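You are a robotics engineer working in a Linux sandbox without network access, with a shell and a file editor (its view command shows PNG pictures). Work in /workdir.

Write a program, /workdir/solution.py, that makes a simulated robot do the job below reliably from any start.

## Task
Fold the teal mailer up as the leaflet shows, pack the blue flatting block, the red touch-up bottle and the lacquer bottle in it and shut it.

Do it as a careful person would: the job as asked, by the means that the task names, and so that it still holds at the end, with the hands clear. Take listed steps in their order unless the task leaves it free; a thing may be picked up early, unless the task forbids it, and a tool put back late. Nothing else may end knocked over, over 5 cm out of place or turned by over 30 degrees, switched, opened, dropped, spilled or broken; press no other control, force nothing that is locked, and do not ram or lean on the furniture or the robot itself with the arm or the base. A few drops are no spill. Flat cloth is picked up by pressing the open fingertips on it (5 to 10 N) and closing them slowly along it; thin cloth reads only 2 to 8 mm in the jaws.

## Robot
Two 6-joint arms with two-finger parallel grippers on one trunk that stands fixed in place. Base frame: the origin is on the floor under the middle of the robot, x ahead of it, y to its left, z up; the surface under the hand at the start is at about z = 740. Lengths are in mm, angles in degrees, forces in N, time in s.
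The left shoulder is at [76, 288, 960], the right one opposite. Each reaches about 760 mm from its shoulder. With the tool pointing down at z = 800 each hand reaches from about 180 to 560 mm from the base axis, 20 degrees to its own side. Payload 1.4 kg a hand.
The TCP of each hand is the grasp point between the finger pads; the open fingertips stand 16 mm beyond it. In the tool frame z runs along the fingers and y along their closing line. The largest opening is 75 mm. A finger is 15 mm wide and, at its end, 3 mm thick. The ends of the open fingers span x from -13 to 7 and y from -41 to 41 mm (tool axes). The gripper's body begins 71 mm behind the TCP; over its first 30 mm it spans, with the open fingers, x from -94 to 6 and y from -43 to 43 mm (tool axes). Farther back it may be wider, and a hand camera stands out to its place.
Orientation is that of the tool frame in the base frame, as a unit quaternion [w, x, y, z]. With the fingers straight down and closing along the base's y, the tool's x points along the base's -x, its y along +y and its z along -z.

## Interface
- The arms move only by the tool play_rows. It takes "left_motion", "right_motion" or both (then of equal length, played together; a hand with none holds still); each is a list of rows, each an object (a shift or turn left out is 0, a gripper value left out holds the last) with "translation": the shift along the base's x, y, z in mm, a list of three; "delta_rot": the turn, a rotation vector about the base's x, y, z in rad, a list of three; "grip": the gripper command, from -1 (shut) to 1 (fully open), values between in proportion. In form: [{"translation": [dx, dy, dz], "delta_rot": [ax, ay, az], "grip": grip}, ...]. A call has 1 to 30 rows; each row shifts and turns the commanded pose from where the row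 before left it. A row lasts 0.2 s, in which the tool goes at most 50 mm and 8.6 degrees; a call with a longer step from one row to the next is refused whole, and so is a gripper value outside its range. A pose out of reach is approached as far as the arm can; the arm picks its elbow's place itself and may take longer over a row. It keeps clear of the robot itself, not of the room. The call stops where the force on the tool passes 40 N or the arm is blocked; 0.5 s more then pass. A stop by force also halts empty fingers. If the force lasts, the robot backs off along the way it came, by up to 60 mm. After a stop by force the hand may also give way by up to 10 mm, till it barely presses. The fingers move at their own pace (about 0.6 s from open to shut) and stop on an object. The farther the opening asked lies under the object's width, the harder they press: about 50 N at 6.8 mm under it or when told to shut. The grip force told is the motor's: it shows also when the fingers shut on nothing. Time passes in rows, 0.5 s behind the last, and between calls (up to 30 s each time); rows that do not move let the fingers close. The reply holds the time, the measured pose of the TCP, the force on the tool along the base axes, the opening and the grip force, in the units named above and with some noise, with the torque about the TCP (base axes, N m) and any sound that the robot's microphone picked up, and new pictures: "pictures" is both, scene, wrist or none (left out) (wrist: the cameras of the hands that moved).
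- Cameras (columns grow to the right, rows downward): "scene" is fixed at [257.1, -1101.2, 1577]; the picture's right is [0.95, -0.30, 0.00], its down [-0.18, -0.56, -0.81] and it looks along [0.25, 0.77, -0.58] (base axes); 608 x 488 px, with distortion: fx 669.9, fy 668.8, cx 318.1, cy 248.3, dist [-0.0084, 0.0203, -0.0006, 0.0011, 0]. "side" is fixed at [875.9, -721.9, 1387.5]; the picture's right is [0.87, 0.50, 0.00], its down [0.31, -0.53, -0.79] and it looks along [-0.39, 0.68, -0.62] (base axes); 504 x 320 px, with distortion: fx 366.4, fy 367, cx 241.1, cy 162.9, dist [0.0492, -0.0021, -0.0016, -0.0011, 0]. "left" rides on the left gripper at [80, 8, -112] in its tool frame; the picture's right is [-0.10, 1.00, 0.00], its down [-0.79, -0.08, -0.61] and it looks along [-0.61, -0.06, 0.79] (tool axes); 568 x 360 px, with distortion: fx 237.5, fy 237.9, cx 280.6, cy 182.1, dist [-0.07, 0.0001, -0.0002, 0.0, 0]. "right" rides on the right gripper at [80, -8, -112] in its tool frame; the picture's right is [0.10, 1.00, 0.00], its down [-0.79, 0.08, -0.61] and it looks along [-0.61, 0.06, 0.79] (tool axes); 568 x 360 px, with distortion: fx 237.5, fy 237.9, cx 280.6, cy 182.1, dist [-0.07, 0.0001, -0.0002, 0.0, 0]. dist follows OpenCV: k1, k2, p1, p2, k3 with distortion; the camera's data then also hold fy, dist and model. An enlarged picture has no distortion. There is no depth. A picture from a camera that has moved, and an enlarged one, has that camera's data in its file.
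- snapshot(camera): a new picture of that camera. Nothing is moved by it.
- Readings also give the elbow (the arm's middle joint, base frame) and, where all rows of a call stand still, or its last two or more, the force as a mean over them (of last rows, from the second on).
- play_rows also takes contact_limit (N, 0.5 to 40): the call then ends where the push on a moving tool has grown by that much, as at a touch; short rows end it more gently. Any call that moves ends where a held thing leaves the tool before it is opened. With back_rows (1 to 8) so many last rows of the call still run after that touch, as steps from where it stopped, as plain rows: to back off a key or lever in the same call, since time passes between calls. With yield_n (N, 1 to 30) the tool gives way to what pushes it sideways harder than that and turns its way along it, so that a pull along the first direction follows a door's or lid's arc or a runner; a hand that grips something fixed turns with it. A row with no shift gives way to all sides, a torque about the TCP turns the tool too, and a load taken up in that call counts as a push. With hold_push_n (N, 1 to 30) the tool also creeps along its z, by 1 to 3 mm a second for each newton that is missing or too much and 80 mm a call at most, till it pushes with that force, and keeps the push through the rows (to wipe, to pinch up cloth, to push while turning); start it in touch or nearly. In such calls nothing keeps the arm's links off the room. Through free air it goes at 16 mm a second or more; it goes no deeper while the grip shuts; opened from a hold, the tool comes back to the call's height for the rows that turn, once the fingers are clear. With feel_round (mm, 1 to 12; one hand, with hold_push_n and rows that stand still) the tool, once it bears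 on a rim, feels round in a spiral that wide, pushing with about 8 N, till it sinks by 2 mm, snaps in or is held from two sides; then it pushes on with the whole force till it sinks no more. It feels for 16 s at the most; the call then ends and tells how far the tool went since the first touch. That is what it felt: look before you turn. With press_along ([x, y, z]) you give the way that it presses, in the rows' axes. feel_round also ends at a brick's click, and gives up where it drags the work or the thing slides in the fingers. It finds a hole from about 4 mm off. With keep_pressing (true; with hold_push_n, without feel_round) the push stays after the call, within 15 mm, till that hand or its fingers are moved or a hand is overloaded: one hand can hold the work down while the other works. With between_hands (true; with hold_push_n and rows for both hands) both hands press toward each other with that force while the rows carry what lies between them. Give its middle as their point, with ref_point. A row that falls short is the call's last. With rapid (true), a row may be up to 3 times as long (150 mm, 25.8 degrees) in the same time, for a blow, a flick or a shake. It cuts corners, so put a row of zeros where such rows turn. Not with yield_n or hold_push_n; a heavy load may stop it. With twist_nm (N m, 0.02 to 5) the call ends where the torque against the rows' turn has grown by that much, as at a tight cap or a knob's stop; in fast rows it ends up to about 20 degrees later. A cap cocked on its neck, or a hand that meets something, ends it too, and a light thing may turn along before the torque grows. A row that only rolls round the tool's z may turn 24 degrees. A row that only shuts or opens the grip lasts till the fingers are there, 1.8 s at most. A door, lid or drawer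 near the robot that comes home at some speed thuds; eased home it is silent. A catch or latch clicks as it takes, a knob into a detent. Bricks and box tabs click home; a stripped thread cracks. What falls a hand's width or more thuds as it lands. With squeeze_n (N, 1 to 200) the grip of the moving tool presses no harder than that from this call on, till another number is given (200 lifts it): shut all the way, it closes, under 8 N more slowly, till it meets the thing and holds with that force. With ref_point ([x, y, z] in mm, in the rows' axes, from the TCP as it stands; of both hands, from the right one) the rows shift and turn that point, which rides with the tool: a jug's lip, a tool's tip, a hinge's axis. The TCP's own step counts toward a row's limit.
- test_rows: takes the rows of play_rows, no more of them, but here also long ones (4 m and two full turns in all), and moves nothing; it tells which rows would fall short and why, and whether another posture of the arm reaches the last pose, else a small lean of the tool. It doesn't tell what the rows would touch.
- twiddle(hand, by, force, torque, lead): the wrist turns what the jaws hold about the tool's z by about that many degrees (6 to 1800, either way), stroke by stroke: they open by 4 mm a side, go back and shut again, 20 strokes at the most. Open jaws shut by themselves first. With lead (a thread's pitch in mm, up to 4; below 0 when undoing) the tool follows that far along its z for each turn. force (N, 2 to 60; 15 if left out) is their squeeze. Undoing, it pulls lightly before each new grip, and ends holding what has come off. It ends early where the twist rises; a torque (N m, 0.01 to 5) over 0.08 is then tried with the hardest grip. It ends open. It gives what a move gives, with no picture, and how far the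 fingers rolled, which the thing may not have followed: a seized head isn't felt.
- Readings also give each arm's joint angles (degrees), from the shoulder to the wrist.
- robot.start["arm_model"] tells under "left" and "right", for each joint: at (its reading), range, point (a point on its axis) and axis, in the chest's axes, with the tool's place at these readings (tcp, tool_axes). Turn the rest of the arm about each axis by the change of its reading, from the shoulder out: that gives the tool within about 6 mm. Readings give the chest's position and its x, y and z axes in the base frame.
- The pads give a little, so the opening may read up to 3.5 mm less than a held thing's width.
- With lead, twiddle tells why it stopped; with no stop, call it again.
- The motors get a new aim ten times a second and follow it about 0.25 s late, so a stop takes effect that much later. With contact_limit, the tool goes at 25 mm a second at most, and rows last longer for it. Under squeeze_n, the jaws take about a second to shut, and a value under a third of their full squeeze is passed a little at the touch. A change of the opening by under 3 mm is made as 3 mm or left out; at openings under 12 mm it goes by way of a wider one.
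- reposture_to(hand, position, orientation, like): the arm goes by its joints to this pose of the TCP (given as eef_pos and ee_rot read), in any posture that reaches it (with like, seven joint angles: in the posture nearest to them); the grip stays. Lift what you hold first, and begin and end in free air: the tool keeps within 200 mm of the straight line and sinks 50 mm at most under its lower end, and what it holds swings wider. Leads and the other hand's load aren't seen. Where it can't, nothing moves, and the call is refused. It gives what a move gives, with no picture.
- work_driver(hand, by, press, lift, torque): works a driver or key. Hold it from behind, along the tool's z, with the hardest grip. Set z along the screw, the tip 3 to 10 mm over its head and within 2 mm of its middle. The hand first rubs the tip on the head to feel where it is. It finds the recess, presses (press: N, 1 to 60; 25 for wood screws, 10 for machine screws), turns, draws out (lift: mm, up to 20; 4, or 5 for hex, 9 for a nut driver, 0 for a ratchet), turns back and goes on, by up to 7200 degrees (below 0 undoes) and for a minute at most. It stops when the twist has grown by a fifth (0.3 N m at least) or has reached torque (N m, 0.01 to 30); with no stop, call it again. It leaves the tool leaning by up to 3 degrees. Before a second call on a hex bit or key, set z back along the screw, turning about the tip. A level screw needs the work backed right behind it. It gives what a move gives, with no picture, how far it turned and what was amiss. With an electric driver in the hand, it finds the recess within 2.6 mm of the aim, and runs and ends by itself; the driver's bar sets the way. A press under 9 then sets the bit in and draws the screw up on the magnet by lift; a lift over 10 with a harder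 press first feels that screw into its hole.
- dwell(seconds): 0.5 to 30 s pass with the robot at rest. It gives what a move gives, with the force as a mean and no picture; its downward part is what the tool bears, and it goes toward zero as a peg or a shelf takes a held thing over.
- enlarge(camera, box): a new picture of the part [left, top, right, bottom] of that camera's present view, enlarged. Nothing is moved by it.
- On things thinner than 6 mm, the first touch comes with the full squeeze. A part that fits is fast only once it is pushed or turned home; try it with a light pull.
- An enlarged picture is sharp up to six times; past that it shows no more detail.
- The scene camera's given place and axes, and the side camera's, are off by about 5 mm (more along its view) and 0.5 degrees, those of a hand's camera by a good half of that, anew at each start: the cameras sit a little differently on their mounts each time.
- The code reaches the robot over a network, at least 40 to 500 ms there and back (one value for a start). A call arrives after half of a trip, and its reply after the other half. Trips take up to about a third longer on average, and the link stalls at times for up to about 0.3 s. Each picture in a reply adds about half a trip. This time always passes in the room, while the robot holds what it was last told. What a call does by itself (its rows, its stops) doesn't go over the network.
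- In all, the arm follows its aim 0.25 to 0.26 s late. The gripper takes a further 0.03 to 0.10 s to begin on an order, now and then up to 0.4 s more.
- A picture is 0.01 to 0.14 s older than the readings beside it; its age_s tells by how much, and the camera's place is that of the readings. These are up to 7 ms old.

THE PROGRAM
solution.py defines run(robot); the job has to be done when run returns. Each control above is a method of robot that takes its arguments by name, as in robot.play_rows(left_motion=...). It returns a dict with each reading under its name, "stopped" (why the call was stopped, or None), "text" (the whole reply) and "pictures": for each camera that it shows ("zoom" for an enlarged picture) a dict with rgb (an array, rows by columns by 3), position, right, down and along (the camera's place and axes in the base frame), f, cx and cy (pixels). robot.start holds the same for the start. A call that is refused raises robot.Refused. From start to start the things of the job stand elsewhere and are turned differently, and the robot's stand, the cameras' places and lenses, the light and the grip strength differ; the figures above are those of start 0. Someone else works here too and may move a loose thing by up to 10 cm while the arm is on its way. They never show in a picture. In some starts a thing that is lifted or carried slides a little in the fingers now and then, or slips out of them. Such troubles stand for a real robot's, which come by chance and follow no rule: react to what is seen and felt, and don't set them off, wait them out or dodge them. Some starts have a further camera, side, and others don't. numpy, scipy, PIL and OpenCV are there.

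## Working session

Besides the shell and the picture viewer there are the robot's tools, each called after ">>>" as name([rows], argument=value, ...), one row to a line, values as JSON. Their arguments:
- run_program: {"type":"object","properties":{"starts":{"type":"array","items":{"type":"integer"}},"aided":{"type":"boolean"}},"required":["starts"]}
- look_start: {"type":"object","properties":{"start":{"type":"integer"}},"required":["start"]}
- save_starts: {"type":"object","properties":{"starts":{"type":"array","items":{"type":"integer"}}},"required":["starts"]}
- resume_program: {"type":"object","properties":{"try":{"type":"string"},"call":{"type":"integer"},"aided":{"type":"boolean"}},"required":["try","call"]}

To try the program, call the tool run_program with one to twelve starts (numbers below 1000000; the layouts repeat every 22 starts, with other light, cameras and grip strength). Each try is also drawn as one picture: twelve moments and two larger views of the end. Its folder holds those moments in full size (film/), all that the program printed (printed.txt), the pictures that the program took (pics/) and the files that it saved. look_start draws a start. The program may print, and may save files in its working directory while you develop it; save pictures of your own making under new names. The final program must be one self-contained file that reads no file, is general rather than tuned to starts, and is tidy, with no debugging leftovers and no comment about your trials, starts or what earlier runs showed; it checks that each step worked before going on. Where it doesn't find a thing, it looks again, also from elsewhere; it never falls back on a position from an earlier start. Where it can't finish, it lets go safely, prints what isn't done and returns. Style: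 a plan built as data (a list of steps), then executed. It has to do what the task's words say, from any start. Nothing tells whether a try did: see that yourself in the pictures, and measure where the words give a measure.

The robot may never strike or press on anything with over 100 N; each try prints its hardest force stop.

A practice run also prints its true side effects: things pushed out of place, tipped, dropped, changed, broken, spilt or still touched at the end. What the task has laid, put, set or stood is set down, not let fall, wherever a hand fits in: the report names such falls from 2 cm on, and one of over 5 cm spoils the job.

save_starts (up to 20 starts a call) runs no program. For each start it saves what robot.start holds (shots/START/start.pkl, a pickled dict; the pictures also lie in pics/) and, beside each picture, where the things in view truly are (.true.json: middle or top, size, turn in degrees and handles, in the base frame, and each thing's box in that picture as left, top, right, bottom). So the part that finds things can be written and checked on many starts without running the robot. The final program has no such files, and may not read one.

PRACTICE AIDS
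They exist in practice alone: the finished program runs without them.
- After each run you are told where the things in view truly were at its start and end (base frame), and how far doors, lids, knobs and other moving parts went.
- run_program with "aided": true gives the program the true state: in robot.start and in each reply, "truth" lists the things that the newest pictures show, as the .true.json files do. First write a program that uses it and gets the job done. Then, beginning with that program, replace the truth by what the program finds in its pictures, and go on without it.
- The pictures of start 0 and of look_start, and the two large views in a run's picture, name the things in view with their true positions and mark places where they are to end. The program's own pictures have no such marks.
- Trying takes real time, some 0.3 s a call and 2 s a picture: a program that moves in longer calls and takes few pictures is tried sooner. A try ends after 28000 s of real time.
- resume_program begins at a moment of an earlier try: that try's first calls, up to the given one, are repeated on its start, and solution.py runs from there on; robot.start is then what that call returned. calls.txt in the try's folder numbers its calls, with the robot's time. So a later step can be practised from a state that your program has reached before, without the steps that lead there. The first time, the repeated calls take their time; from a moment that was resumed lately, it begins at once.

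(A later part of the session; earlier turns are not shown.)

>>> run_program(starts=[0,2,17,20], aided=true)

```text
start 0: the program ran to its end; ended at 105 s after 67 calls; force stops 0; side effects: none; picture: runs/064_start0/film.png
truly, at the start (base frame, mm): teal mailer middle [500.0, -141.0, 741.0], turned -15.0 degrees; blue flatting block middle [496.0, -311.0, 750.0], turned -150.0 degrees; teal mailer inside top [501.0, -137.0, 743.0], turned -15.0 degrees; red touch-up bottle middle [708.0, 124.0, 760.0], turned 0.0 degrees; lacquer bottle middle [380.0, 35.0, 760.0], turned -9.0 degrees; teal mailer left front ear middle [379.0, -191.0, 741.0], turned to -0.0 degrees (shut 90.0, open 0.0); teal mailer left wall top middle [351.0, -101.0, 741.0], turned to -0.0 degrees (shut 90.0, open 0.0); teal mailer left outer wall middle [386.0, -110.0, 741.0], turned to -0.0 degrees (shut 90.0, open 0.0); teal mailer left inner wall middle [318.0, -92.0, 741.0], turned to -0.0 degrees (shut 90.0, open 0.0); teal mailer left lid wing middle [447.0, 40.0, 741.0], turned to 0.0 degrees (shut 90.0, open 0.0); teal mailer front wall middle [479.0, -219.0, 741.0], turned to 0.0 degrees (shut 90.0, open 0.0); teal mailer left back ear middle [421.0, -37.0, 741.0], turned to 0.0 degrees (shut 90.0, open 0.0); teal mailer lid middle [542.0, 15.0, 741.0], turned to -0.0 degrees (shut 90.0, open 0.0); teal mailer tuck flap middle [562.0, 88.0, 741.0], turned to -0.0 degrees (shut 90.0, open 0.0); teal mailer back wall middle [522.0, -62.0, 741.0], turned to -0.0 degrees (shut 90.0, open 0.0); teal mailer right front ear middle [580.0, -245.0, 741.0], turned to -0.0 degrees (shut 90.0, open 0.0)
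truly, at the end (base frame, mm): teal mailer middle [500.0, -141.0, 741.0], turned -15.0 degrees; blue flatting block middle [496.0, -311.0, 750.0], turned -150.0 degrees; teal mailer inside top [501.0, -137.0, 743.0], turned -15.0 degrees; red touch-up bottle middle [666.0, 86.0, 760.0], turned -3.0 degrees; lacquer bottle middle [380.0, 35.0, 760.0], turned -9.0 degrees; teal mailer tuck flap middle [562.0, 88.0, 741.0], turned to -0.0 degrees (shut 90.0, open 0.0); teal mailer right lid wing middle [637.0, -11.0, 741.0], turned to 0.0 degrees (shut 90.0, open 0.0); teal mailer lid middle [542.0, 15.0, 741.0], turned to -0.0 degrees (shut 90.0, open 0.0); teal mailer right back ear middle [621.0, -91.0, 741.0], turned to 0.0 degrees (shut 90.0, open 0.0); teal mailer back wall middle [522.0, -62.0, 741.0], turned to -0.0 degrees (shut 90.0, open 0.0); teal mailer left lid wing middle [447.0, 40.0, 741.0], turned to 0.0 degrees (shut 90.0, open 0.0); teal mailer left front ear middle [379.0, -191.0, 741.0], turned to -0.0 degrees (shut 90.0, open 0.0); teal mailer left back ear middle [421.0, -37.0, 741.0], turned to 0.0 degrees (shut 90.0, open 0.0); teal mailer right outer wall middle [615.0, -172.0, 741.0], turned to -0.0 degrees (shut 90.0, open 0.0); teal mailer right wall top middle [650.0, -181.0, 741.0], turned to -0.0 degrees (shut 90.0, open 0.0); teal mailer right inner wall middle [683.0, -190.0, 741.0], turned to -0.0 degrees (shut 90.0, open 0.0)
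truly, parts that move: teal mailer left front ear turns from 90 (shut) to 0 (open) degrees: -0 at the start, -0 to -0 on the way, -0 at the end; teal mailer left wall top turns from 90 (shut) to 0 (open) degrees: -0 at the start, -0 to -0 on the way, -0 at the end; teal mailer left outer wall turns from 90 (shut) to 0 (open) degrees: -0 at the start, -0 to -0 on the way, -0 at the end; teal mailer left inner wall turns from 90 (shut) to 0 (open) degrees: -0 at the start, -0 to -0 on the way, -0 at the end; teal mailer left lid wing turns from 90 (shut) to 0 (open) degrees: 0 at the start, 0 to 0 on the way, 0 at the end; teal mailer front wall turns from 90 (shut) to 0 (open) degrees: 0 at the start, 0 to 0 on the way, 0 at the end; teal mailer left back ear turns from 90 (shut) to 0 (open) degrees: 0 at the start, 0 to 0 on the way, 0 at the end; teal mailer lid turns from 90 (shut) to 0 (open) degrees: -0 at the start, -0 to -0 on the way, -0 at the end

start 2: the program ran to its end; ended at 188 s after 129 calls; force stops 0; side effects: none; picture: runs/064_start2/film.png
truly, at the start (base frame, mm): teal mailer middle [503.0, -72.0, 741.0], turned -144.0 degrees; blue flatting block middle [398.0, -443.0, 750.0], turned -26.0 degrees; teal mailer inside top [505.0, -75.0, 743.0], turned -144.0 degrees; red touch-up bottle middle [426.0, 88.0, 760.0], turned -51.0 degrees; lacquer bottle middle [363.0, 53.0, 760.0], turned 44.0 degrees; teal mailer right front ear middle [372.0, -67.0, 741.0], turned to -0.0 degrees (shut 90.0, open 0.0); teal mailer right inner wall middle [349.0, -182.0, 741.0], turned to -0.0 degrees (shut 90.0, open 0.0); teal mailer front wall middle [456.0, -6.0, 741.0], turned to 0.0 degrees (shut 90.0, open 0.0); teal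 mailer right wall top middle [377.0, -162.0, 741.0], turned to -0.0 degrees (shut 90.0, open 0.0); teal mailer right outer wall middle [406.0, -141.0, 741.0], turned to -0.0 degrees (shut 90.0, open 0.0); teal mailer right back ear middle [465.0, -197.0, 741.0], turned to 0.0 degrees (shut 90.0, open 0.0); teal mailer right lid wing middle [517.0, -260.0, 741.0], turned to 0.0 degrees (shut 90.0, open 0.0); teal mailer left front ear middle [541.0, 54.0, 741.0], turned to -0.0 degrees (shut 90.0, open 0.0); teal mailer back wall middle [550.0, -138.0, 741.0], turned to -0.0 degrees (shut 90.0, open 0.0); teal mailer left outer wall middle [599.0, -3.0, 741.0], turned to -0.0 degrees (shut 90.0, open 0.0); teal mailer lid middle [597.0, -203.0, 741.0], turned to -0.0 degrees (shut 90.0, open 0.0)
truly, at the end (base frame, mm): teal mailer middle [330.0, -8.0, 742.0], turned -91.0 degrees; blue flatting block middle [398.0, -443.0, 750.0], turned -26.0 degrees; teal mailer inside top [334.0, -8.0, 743.0], turned -91.0 degrees; red touch-up bottle middle [421.0, 433.0, 760.0], turned 0.0 degrees; lacquer bottle middle [537.0, 430.0, 760.0], turned 96.0 degrees; teal mailer left inner wall middle [335.0, 181.0, 742.0], turned to 0.0 degrees (shut 90.0, open 0.0); teal mailer right inner wall middle [325.0, -197.0, 742.0], turned to 0.0 degrees (shut 90.0, open 0.0); teal mailer right wall top middle [326.0, -162.0, 742.0], turned to -0.0 degrees (shut 90.0, open 0.0); teal mailer left wall top middle [334.0, 146.0, 742.0], turned to -0.0 degrees (shut 90.0, open 0.0); teal mailer right outer wall middle [327.0, -127.0, 742.0], turned to 0.0 degrees (shut 90.0, open 0.0); teal mailer left outer wall middle [333.0, 110.0, 742.0], turned to 0.0 degrees (shut 90.0, open 0.0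); teal mailer right front ear middle [247.0, -110.0, 742.0], turned to 0.0 degrees (shut 90.0, open 0.0); teal mailer left front ear middle [253.0, 98.0, 742.0], turned to 0.0 degrees (shut 90.0, open 0.0); teal mailer right back ear middle [407.0, -114.0, 742.0], turned to 0.1 degrees (shut 90.0, open 0.0); teal mailer left back ear middle [413.0, 94.0, 742.0], turned to 0.1 degrees (shut 90.0, open 0.0); teal mailer right lid wing middle [488.0, -110.0, 742.0], turned to 0.0 degrees (shut 90.0, open 0.0)
truly, parts that move: teal mailer right front ear turns from 90 (shut) to 0 (open) degrees: -0 at the start, -0 to -0 on the way, 0 at the end; teal mailer right inner wall turns from 90 (shut) to 0 (open) degrees: -0 at the start, -0 to -0 on the way, 0 at the end; teal mailer front wall turns from 90 (shut) to 0 (open) degrees: 0 at the start, 0 to 0 on the way, 0 at the end; teal mailer right wall top turns from 90 (shut) to 0 (open) degrees: -0 at the start, -0 to -0 on the way, -0 at the end; teal mailer right outer wall turns from 90 (shut) to 0 (open) degrees: -0 at the start, -0 to 0.1 on the way, 0 at the end; teal mailer right back ear turns from 90 (shut) to 0 (open) degrees: 0 at the start, 0 to 0.1 on the way, 0.1 at the end; teal mailer right lid wing turns from 90 (shut) to 0 (open) degrees: 0 at the start, 0 to 0.1 on the way, 0 at the end; teal mailer left front ear turns from 90 (shut) to 0 (open) degrees: -0 at the start, -0 to -0 on the way, 0 at the end

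start 17: the program ran to its end; ended at 216 s after 160 calls; force stops 0; side effects: none; picture: runs/064_start17/film.png
truly, at the start (base frame, mm): teal mailer middle [546.0, 104.0, 741.0], turned 108.0 degrees; blue flatting block middle [310.0, -202.0, 750.0], turned -135.0 degrees; teal mailer inside top [542.0, 102.0, 743.0], turned 108.0 degrees; red touch-up bottle middle [277.0, 453.0, 760.0], turned -65.0 degrees; lacquer bottle middle [477.0, 384.0, 760.0], turned -81.0 degrees; teal mailer tuck flap middle [320.0, 31.0, 741.0], turned to -0.0 degrees (shut 90.0, open 0.0); teal mailer lid middle [392.0, 54.0, 741.0], turned to -0.0 degrees (shut 90.0, open 0.0); teal mailer left lid wing middle [423.0, -39.0, 741.0], turned to 0.0 degrees (shut 90.0, open 0.0); teal mailer right lid wing middle [363.0, 148.0, 741.0], turned to 0.0 degrees (shut 90.0, open 0.0); teal mailer right inner wall middle [488.0, 284.0, 741.0], turned to -0.0 degrees (shut 90.0, open 0.0); teal mailer back wall middle [468.0, 79.0, 741.0], turned to -0.0 degrees (shut 90.0, open 0.0); teal mailer right back ear middle [438.0, 178.0, 741.0], turned to 0.0 degrees (shut 90.0, open 0.0); teal mailer right wall top middle [499.0, 251.0, 741.0], turned to -0.0 degrees (shut 90.0, open 0.0); teal mailer left back ear middle [502.0, -20.0, 741.0], turned to 0.0 degrees (shut 90.0, open 0.0); teal mailer right outer wall middle [510.0, 216.0, 741.0], turned to -0.0 degrees (shut 90.0, open 0.0); teal mailer left outer wall middle [582.0, -9.0, 741.0], turned to -0.0 degrees (shut 90.0, open 0.0)
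truly, at the end (base frame, mm): teal mailer middle [281.0, -24.0, 742.0], turned -89.0 degrees; blue flatting block middle [575.0, -308.0, 750.0], turned 179.0 degrees; teal mailer inside top [285.0, -24.0, 743.0], turned -89.0 degrees; red touch-up bottle middle [277.0, 453.0, 760.0], turned -65.0 degrees; lacquer bottle middle [474.0, 444.0, 760.0], turned -74.0 degrees; teal mailer right inner wall middle [285.0, -213.0, 742.0], turned to 0.0 degrees (shut 90.0, open 0.0); teal mailer left inner wall middle [276.0, 166.0, 742.0], turned to 0.0 degrees (shut 90.0, open 0.0); teal mailer right wall top middle [285.0, -178.0, 742.0], turned to -0.0 degrees (shut 90.0, open 0.0); teal mailer left wall top middle [277.0, 131.0, 742.0], turned to -0.0 degrees (shut 90.0, open 0.0); teal mailer right outer wall middle [284.0, -142.0, 742.0], turned to 0.0 degrees (shut 90.0, open 0.0); teal mailer left outer wall middle [278.0, 95.0, 742.0], turned to 0.0 degrees (shut 90.0, open 0.0); teal mailer right front ear middle [203.0, -129.0, 742.0], turned to 0.0 degrees (shut 90.0, open 0.0); teal mailer left front ear middle [198.0, 78.0, 742.0], turned to 0.0 degrees (shut 90.0, open 0.0); teal mailer right back ear middle [363.0, -126.0, 742.0], turned to 0.0 degrees (shut 90.0, open 0.0); teal mailer left back ear middle [358.0, 82.0, 742.0], turned to 0.0 degrees (shut 90.0, open 0.0); teal mailer right lid wing middle [444.0, -118.0, 742.0], turned to 0.0 degrees (shut 90.0, open 0.0)
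truly, parts that move: teal mailer tuck flap turns from 90 (shut) to 0 (open) degrees: -0 at the start, -0 to 0.1 on the way, 0 at the end; teal mailer lid turns from 90 (shut) to 0 (open) degrees: -0 at the start, -0 to 0.1 on the way, 0 at the end; teal mailer left lid wing turns from 90 (shut) to 0 (open) degrees: 0 at the start, 0 to 0 on the way, 0 at the end; teal mailer right lid wing turns from 90 (shut) to 0 (open) degrees: 0 at the start, 0 to 0.1 on the way, 0 at the end; teal mailer right inner wall turns from 90 (shut) to 0 (open) degrees: -0 at the start, -0 to 0.1 on the way, 0 at the end; teal mailer back wall turns from 90 (shut) to 0 (open) degrees: -0 at the start, -0.1 to -0 on the way, -0 at the end; teal mailer right back ear turns from 90 (shut) to 0 (open) degrees: 0 at the start, 0 to 0 on the way, 0 at the end; teal mailer right wall top turns from 90 (shut) to 0 (open) degrees: -0 at the start, -0.1 to -0 on the way, -0 at the end

start 20: the program ran to its end; ended at 186 s after 115 calls; force stops 0; side effects: none; picture: runs/064_start20/film.png
truly, at the start (base frame, mm): teal mailer middle [490.0, -247.0, 741.0], turned -54.0 degrees; blue flatting block middle [302.0, -336.0, 750.0], turned 119.0 degrees; teal mailer inside top [493.0, -244.0, 743.0], turned -54.0 degrees; red touch-up bottle middle [409.0, 134.0, 760.0], turned -87.0 degrees; lacquer bottle middle [429.0, -5.0, 760.0], turned -73.0 degrees; teal mailer front wall middle [424.0, -294.0, 741.0], turned to 0.0 degrees (shut 90.0, open 0.0); teal mailer right front ear middle [486.0, -378.0, 741.0], turned to -0.0 degrees (shut 90.0, open 0.0); teal mailer left front ear middle [364.0, -209.0, 741.0], turned to -0.0 degrees (shut 90.0, open 0.0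); teal mailer right outer wall middle [559.0, -343.0, 741.0], turned to -0.0 degrees (shut 90.0, open 0.0); teal mailer right wall top middle [580.0, -372.0, 741.0], turned to -0.0 degrees (shut 90.0, open 0.0); teal mailer left outer wall middle [421.0, -150.0, 741.0], turned to -0.0 degrees (shut 90.0, open 0.0); teal mailer right inner wall middle [600.0, -400.0, 741.0], turned to -0.0 degrees (shut 90.0, open 0.0); teal mailer left wall top middle [400.0, -121.0, 741.0], turned to -0.0 degrees (shut 90.0, open 0.0); teal mailer back wall middle [556.0, -199.0, 741.0], turned to -0.0 degrees (shut 90.0, open 0.0); teal mailer right back ear middle [616.0, -284.0, 741.0], turned to 0.0 degrees (shut 90.0, open 0.0); teal mailer left inner wall middle [380.0, -93.0, 741.0], turned to -0.0 degrees (shut 90.0, open 0.0)
truly, at the end (base frame, mm): teal mailer middle [331.0, 16.0, 742.0], turned -90.0 degrees; blue flatting block middle [589.0, -315.0, 750.0], turned 177.0 degrees; teal mailer inside top [335.0, 16.0, 743.0], turned -90.0 degrees; red touch-up bottle middle [422.0, 445.0, 760.0], turned -39.0 degrees; lacquer bottle middle [537.0, 445.0, 760.0], turned -16.0 degrees; teal mailer right inner wall middle [331.0, -173.0, 742.0], turned to 0.0 degrees (shut 90.0, open 0.0); teal mailer right wall top middle [331.0, -138.0, 742.0], turned to -0.0 degrees (shut 90.0, open 0.0); teal mailer left inner wall middle [331.0, 205.0, 742.0], turned to 0.0 degrees (shut 90.0, open 0.0); teal mailer left wall top middle [331.0, 170.0, 742.0], turned to -0.0 degrees (shut 90.0, open 0.0); teal mailer right outer wall middle [331.0, -102.0, 742.0], turned to 0.0 degrees (shut 90.0, open 0.0); teal mailer left outer wall middle [331.0, 135.0, 742.0], turned to 0.0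 degrees (shut 90.0, open 0.0); teal mailer left front ear middle [251.0, 120.0, 742.0], turned to 0.0 degrees (shut 90.0, open 0.0); teal mailer right front ear middle [251.0, -88.0, 742.0], turned to 0.1 degrees (shut 90.0, open 0.0); teal mailer right back ear middle [411.0, -88.0, 742.0], turned to 0.0 degrees (shut 90.0, open 0.0); teal mailer left back ear middle [411.0, 120.0, 742.0], turned to 0.0 degrees (shut 90.0, open 0.0); teal mailer right lid wing middle [492.0, -82.0, 742.0], turned to 0.0 degrees (shut 90.0, open 0.0)
truly, parts that move: teal mailer front wall turns from 90 (shut) to 0 (open) degrees: 0 at the start, 0 to 0 on the way, 0 at the end; teal mailer right front ear turns from 90 (shut) to 0 (open) degrees: -0 at the start, -0 to 0.1 on the way, 0.1 at the end; teal mailer left front ear turns from 90 (shut) to 0 (open) degrees: -0 at the start, -0 to -0 on the way, 0 at the end; teal mailer right outer wall turns from 90 (shut) to 0 (open) degrees: -0 at the start, -0 to -0 on the way, 0 at the end; teal mailer right wall top turns from 90 (shut) to 0 (open) degrees: -0 at the start, -0 to -0 on the way, -0 at the end; teal mailer left outer wall turns from 90 (shut) to 0 (open) degrees: -0 at the start, -0 to -0 on the way, 0 at the end; teal mailer right inner wall turns from 90 (shut) to 0 (open) degrees: -0 at the start, -0 to -0 on the way, 0 at the end; teal mailer left wall top turns from 90 (shut) to 0 (open) degrees: -0 at the start, -0.1 to -0 on the way, -0 at the end
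```

```bash
cd /workdir; W=170 T=60 ./lg 4 | grep -v "^== step [0-4] "
```

```text
--- 064_start0
blank [ 500. -135. 344.] 0.89 T[500, -141, 741] y-15.0 t0
left [0.71 0.68 0.65 0.65] [ 483. -142.4 345.4] T[500, -141, 741] y-15.0 t0
right [0.64 0.67 0.71 0.70 0.78] [ 487.3 -138.8 345.5] T[500, -141, 741] y-15.0 t0
edge 282.0 0.41 0.09
edge 282.0 0.41 0.08
spot red left 0.00 None False False T[708, 124, 760] y0.0 t0
spot cream left 0.68 [362.3 37.7 760. ] 0.00 True T[380, 35, 760] y-9.0 t0
spot red left 0.77 [686.7 128.7 760. ] 0.00 True T[708, 124, 760] y0.0 t0
spot blue right 0.73 [ 487.5 -310.5 750. ] 30.0 True T[496, -311, 750] y-150.0 t0
== step 5 clear_bench [] call 45
! moved 47 red tou [708.0 124.0 760.0] [686.0 104.0 760.0] 0
! moved 48 red tou [686.0 104.0 760.0] [666.0 86.0 760.0] 0
spot red left 0.92 [655.4 93.2 760. ] 0.00 True T[666, 86, 760] y-3.0 t0
spot red left 0.95 [686.5 81.4 760. ] 0.00 True T[666, 86, 760] y-3.0 t0
spot red left 0.76 [644.6 96.5 760. ] 0.00 True T[666, 86, 760] y-3.0 t0
spot red left 0.94 [657.6 92.6 760. ] 0.00 True T[666, 86, 760] y-3.0 t0
spot red left 0.94 [704.7 77.3 760. ] 0.00 True T[666, 86, 760] y-3.0 t0
spot red left 0.56 [665.9 90.3 760. ] 0.00 True T[666, 86, 760] y-3.0 t0
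spot red left 0.29 [601.8 130.4 756. ] -73.0 False T[666, 86, 760] y-3.0 t0
spot red left 0.00 None False False T[666, 86, 760] y-3.0 t0
spot red left 0.76 [645.4 91.5 760. ] 0.00 True T[666, 86, 760] y-3.0 t0
spot red left 0.95 [670. 87.2 760. ] 0.00 True T[666, 86, 760] y-3.0 t0
Traceback (most recent call last): File "solution.py", line 1756, in run note('== step', i, step.__name__, args, 'call', rig.robot.n); _dump(rig, 'ck%d.pkl' % i); step(ri
--- 064_start17
blank [535. 110. 108.] 0.81 T[546, 104, 741] y108.0 t0
left [0.72 0.77 0.71 0.68 0.69] [560.6 101.7 107.3] T[546, 104, 741] y108.0 t0
right [0.70 0.76 0.72 0.72] [558. 96.9 106.9] T[546, 104, 741] y108.0 t0
edge 208.0 0.26 0.04
edge 209.0 0.33 0.06
spot red left 0.77 [293.3 452. 760. ] 0.00 True T[277, 453, 760] y-65.0 t0
spot cream left 0.29 [303.8 483.5 756. ] -101.0 False T[477, 384, 760] y-81.0 t0
spot cream left 0.53 [493.6 378.7 760. ] 0.00 True T[477, 384, 760] y-81.0 t0
spot blue right 0.72 [ 314.8 -210.2 750. ] 44.0 True T[310, -202, 750] y-135.0 t0
== step 5 clear_bench [] call 45
spot cream left 0.62 [494.4 381.8 760. ] 0.00 True T[477, 384, 760] y-81.0 t0
gap 30.9 [497.2 382.6 752.4]
! moved 52 lacquer [477.0 386.0 760.0] [472.0 443.0 771.0] 0
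! moved 54 lacquer [472.0 443.0 770.0] [472.0 443.0 764.0] 1
! moved 55 lacquer [472.0 443.0 764.0] [474.0 444.0 760.0] 0
parked [490. 440. 760.]
spot cream left 0.64 [492.3 442.1 760. ] 0.00 True T[474, 444, 760] y-74.0 t0
spot blue right 0.78 [ 319.8 -203.3 750. ] 44.0 True T[310, -202, 750] y-135.0 t0
spot blue right 0.80 [ 320.2 -202.6 750. ] 44.0 True T[310, -202, 750] y-135.0 t0
gap 37.2 [ 321.5 -200.5 748.1]
! moved 67 blue fl [310.0 -202.0 750.0] [575.0 -307.0 763.0] 1
! moved 70 blue fl [576.0 -308.0 762.0] [574.0 -308.0 756.0] 1
! moved 71 blue fl [574.0 -308.0 756.0] [575.0 -308.0 750.0] 1
parked [ 585. -320. 750.]
spot blue right 0.80 [ 586.1 -321.2 750. ] 0.00 True T[575, -308, 750] y179.0 t0
== step 6 turn_blank [] call 75
stroke left [190. -69. 0.] [568.8 298.7 740. ] [315.3 200.9 740. ] [468.5 77.4 156.2]
look 85 [0.62 0.73 0.31] [488.4 59.6 740. -0. -0. 148.8]  | true [478.0, 65.0, 742.0] y150.0 t0
stroke left [190. -69. 0.] [361.7 217.1 740. ] [238.4 -25. 740. ] [ 434.8 -14.6 -161.9]
look 95 [0.77 0.69 0.49] [449.4 -20.5 740. -0. -0. 192.3]  | true [440.0, -16.0, 742.0] y-167.0 t0
stroke right [ 93.4 232. 0. ] [ 407.4 -267.1 740. ] [ 538.3 -153.2 740. ] [ 461.7 78.5 -143.7]
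look 105 [0.90 0.90 0.70] [464.7 37.8 740. -0. -0. 215.9]  | true [454.0, 43.0, 742.0] y-143.0 t0
stroke left [-150.5 -80. 0. ] [539.6 190.9 740. ] [368. 76.6 740. ] [ 401.1 -74.6 -108.8]
look 115 [0.65 0.78 0.58] [409. -67. 740. -0. -0. 246.6]  | true [399.0, -63.0, 742.0] y-113.0 t0
stroke right [ 93.4 232. 0. ] [ 584.9 -244.8 740. ] [571.9 -81.4 740. ] [341.1 -2.6 -90.9]
look 125 [0.86 0.95 0.73] [399.7 -52.8 740. -0. -0. 253.3]  | true [390.0, -49.0, 742.0] y-106.0 t0
stroke right [ 93.4 232. 0. ] [ 595. -209. 740.] [578.5 -84.9 740. ] [346.8 -8.7 -90.2]
look 135 [0.88 0.95 0.65] [390.2 -41.6 740. -0. -0. 259.7]  | true [380.0, -38.0, 742.0] y-99.0 t0
stroke right [153.5 168. 0. ] [ 528.1 -222.5 740. ] [ 519. -146.3 740. ] [365.6 5.5 -95.8]
look 145 [0.89 0.94 0.54] [393.3 -24.5 740. -0. -0. 269.8]  | true [383.0, -21.0, 742.0] y-89.0 t0
== step 7 clear_bench [] call 145
== step 8 overhang_front [] call 146
overhang -70.5 [393.3 -24.5 269.8]
look 160 [0.67 0.74 0.72] [292. -26. 740. -0. -0. -89.4]  | true [281.0, -24.0, 742.0] y-89.0 t0
overhang 31.5 [292. -26. -89.4]
== end 9 call 160
--- 064_start2
blank [505. -80. 216.] 0.87 T[503, -72, 741] y-144.0 t0
left [0.70 0.68 0.64 0.68] [497.6 -74.1 215.6] T[503, -72, 741] y-144.0 t0
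right [0.74 0.76 0.70 0.72 0.74] [504.2 -67.8 216.3] T[503, -72, 741] y-144.0 t0
edge 247.0 0.36 0.08
edge 248.0 0.48 0.07
spot red left 0.66 [416.5 97.6 760. ] 0.00 True T[426, 88, 760] y-51.0 t0
spot cream left 0.67 [356.9 60.8 760. ] 0.00 True T[363, 53, 760] y44.0 t0
spot blue right 0.73 [ 407.3 -443.9 750. ] 152.0 True T[398, -443, 750] y-26.0 t0
== step 5 clear_bench [] call 43
spot red left 0.79 [424.6 91.8 760. ] 0.00 True T[426, 88, 760] y-51.0 t0
spot red left 0.81 [424.9 92.6 760. ] 0.00 True T[426, 88, 760] y-51.0 t0
gap 30.7 [427.5 91.3 752.2]
! moved 52 red tou [427.0 90.0 760.0] [417.0 433.0 772.0] 1
! moved 54 red tou [417.0 433.0 771.0] [417.0 432.0 765.0] 1
! moved 56 red tou [419.0 434.0 766.0] [420.0 434.0 762.0] 1
parked [410. 440. 760.]
spot red left 0.82 [412.1 440.3 760. ] 0.00 True T[421, 433, 760] y0.0 t0
spot cream left 0.72 [364.6 52.6 760. ] 0.00 True T[363, 53, 760] y44.0 t0
spot cream left 0.76 [364. 52.7 760. ] 0.00 True T[363, 53, 760] y44.0 t0
gap 30.7 [365.9 51.2 751.2]
! moved 68 lacquer [364.0 53.0 760.0] [535.0 429.0 772.0] 2
! moved 70 lacquer [535.0 429.0 771.0] [535.0 429.0 764.0] 2
parked [530. 440. 760.]
spot cream left 0.61 [531.5 440.5 760. ] 0.00 True T[537, 430, 760] y96.0 t0
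== step 6 turn_blank [] call 76
stroke right [ 93.4 232. 0. ] [ 566. -310.1 740. ] [ 644.5 -103.4 740. ] [ 458.2 54. -112.2]
look 86 [0.73 0.93 0.90] [500.3 -24.5 740. 0. 0. 231.2]  | true [499.0, -28.0, 742.0] y-129.0 t0
stroke left [-150.5 -80. 0. ] [532.2 142.9 740. ] [458.1 78.9 740. ] [ 477.5 -74.7 -113.9]
look 96 [0.68 0.74 0.58] [482.7 -69.6 740. 0. 0. 243.4]  | true [481.0, -73.0, 742.0] y-117.0 t0
stroke right [ 93.4 232. 0. ] [ 648.4 -256.9 740. ] [ 647.2 -102.7 740. ] [423.5 -5.3 -95.5]
look 106 [0.90 0.96 0.93] [465.3 -41.9 740. 0. 0. 260.1]  | true [464.0, -46.0, 742.0] y-101.0 t0
stroke right [113.2 213.6 0. ] [ 656.3 -190.1 740. ] [ 588.7 -120.3 740. ] [411.8 16.9 -99.3]
look 116 [0.88 0.92 0.91] [421.6 -1.5 740. 0. 0. 259.1]  | true [420.0, -4.0, 742.0] y-102.0 t0
== step 7 clear_bench [] call 116
== step 8 overhang_front [] call 117
overhang -70.2 [421.6 -1.5 259.1]
look 129 [0.74 0.72 0.45] [331.6 -6.7 740. 0. 0. -90.8]  | true [330.0, -8.0, 742.0] y-91.0 t0
overhang 29.8 [331.6 -6.7 -90.8]
== end 9 call 129
--- 064_start20
blank [ 495. -250. 304.] 0.92 T[490, -247, 741] y-54.0 t0
left [0.75 0.67] [ 486.5 -246.8 305.7] T[490, -247, 741] y-54.0 t0
right [0.58 0.68 0.67 0.60 0.72] [ 477.7 -250.5 305.2] T[490, -247, 741] y-54.0 t0
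edge 238.0 0.29 0.06
edge 238.0 0.46 0.07
spot red left 0.58 [392.2 135.4 760. ] 0.00 True T[409, 134, 760] y-87.0 t0
spot cream left 0.62 [408.5 1.3 760. ] 0.00 True T[429, -5, 760] y-73.0 t0
spot blue right 0.75 [ 289.8 -342.1 750. ] 120.0 True T[302, -336, 750] y119.0 t0
== step 5 clear_bench [] call 38
spot red left 0.77 [396.4 132.9 760. ] 0.00 True T[409, 134, 760] y-87.0 t0
gap 30.8 [399.1 131.9 751.8]
! moved 45 red tou [409.0 134.0 760.0] [420.0 445.0 772.0] 1
! moved 47 red tou [420.0 444.0 770.0] [420.0 445.0 765.0] 1
! moved 48 red tou [420.0 445.0 765.0] [422.0 445.0 760.0] 1
parked [410. 440. 760.]
spot red left 0.82 [411.4 440.1 760. ] 0.00 True T[422, 445, 760] y-39.0 t0
spot cream left 0.71 [420. -9. 760.] 0.00 True T[429, -5, 760] y-73.0 t0
spot cream left 0.71 [420.1 -9.6 760. ] 0.00 True T[429, -5, 760] y-73.0 t0
gap 30.5 [421. -11.3 749.8]
! moved 60 lacquer [430.0 -5.0 760.0] [537.0 443.0 774.0] 1
! moved 63 lacquer [537.0 444.0 774.0] [537.0 445.0 770.0] 1
! moved 64 lacquer [537.0 445.0 770.0] [536.0 445.0 765.0] 1
! moved 65 lacquer [536.0 445.0 765.0] [537.0 445.0 760.0] 0
parked [530. 440. 760.]
spot cream left 0.58 [532. 440.3 760. ] 0.00 True T[537, 445, 760] y-16.0 t0
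== step 6 turn_blank [] call 68
stroke right [243.5 22. 0. ] [ 636. -436.8 740. ] [ 447.2 -234.3 740. ] [379.6 -18.1 -78.2]
look 78 [0.82 0.91 0.56] [386.6 -36. 740. -0. 0. 284.9]  | true [396.0, -31.0, 742.0] y-75.0 t0
stroke right [150.5 -80. 0. ] [ 348. -202. 740.] [ 306.2 -113.5 740. ] [386. 19.1 -89.9]
look 88 [0.79 0.69 0.52] [385.6 8.8 740. -0. 0. 274. ]  | true [395.0, 13.0, 742.0] y-85.0 t0
== step 7 clear_bench [] call 88
spot blue right 0.82 [ 287.9 -348.8 750. ] 118.0 True T[302, -336, 750] y119.0 t0
gap 37.5 [ 289.3 -352.2 748.3]
! moved 96 blue fl [299.0 -337.0 750.0] [587.0 -315.0 763.0] 1
! moved 98 blue fl [586.0 -315.0 760.0] [587.0 -315.0 753.0] 1
parked [ 585. -320. 750.]
spot blue right 0.84 [ 583. -322.6 750. ] -4.0 True T[589, -315, 750] y177.0 t0
== step 8 overhang_front [] call 103
overhang -30.8 [385.6 8.8 274. ]
look 115 [0.75 0.70 0.49] [322.1 12.6 740. -0. 0. -90.6]  | true [331.0, 16.0, 742.0] y-90.0 t0
overhang 29.4 [322.1 12.6 -90.6]
== end 9 call 115
```

```bash
cd /workdir; ls; wc -l src/*; cat mk.sh; cat lg
```

```text
box.py
devlib.py
dry.py
e.py
kin.py
lg
m.jpg
mk.sh
mont.py
off.py
pics
runs
shots
solution.py
src
start0
t1.py
tmp
vis.py
  170 src/a_geo.py
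  110 src/b_arm.py
  255 src/c_see.py
  163 src/d_fit.py
  121 src/e_rig.py
  249 src/f_steps.py
  209 src/g_walls.py
   76 src/h_sides.py
  122 src/i_lid.py
  188 src/j_things.py
    9 src/y_exp.py
    1 src/y_flags.py
   85 src/z_dev.py
 1758 total
#!/bin/bash
# mk.sh [last] [run step]
cd /workdir; { cat src/[a-z]_*.py; echo "LAST=${1:-None}"; if [ -n "$2" ]; then echo "RESUME=('$2',$3)"; else echo "RESUME=None"; fi; } > solution.py
python -m pyflakes solution.py 2>/dev/null | head; python -c "import ast;ast.parse(open('solution.py').read())"
[ -n "$2" ] && grep -h "== \(step\|end\) $3 " runs/$2/log.txt; true
#!/bin/bash
# lg [n]: log of the last n runs
for d in $(ls -d /workdir/runs/*|tail -${1:-1}); do echo "--- $(basename $d)"; cut -c1-${W:-250} $d/log.txt | sed -E "s/ (LFE|LBE|LO|LT|LI|RFE|RBE|RO|RT|RI)=(8[89]|9[0-3])\b//g" | tail -${T:-70}; done
```

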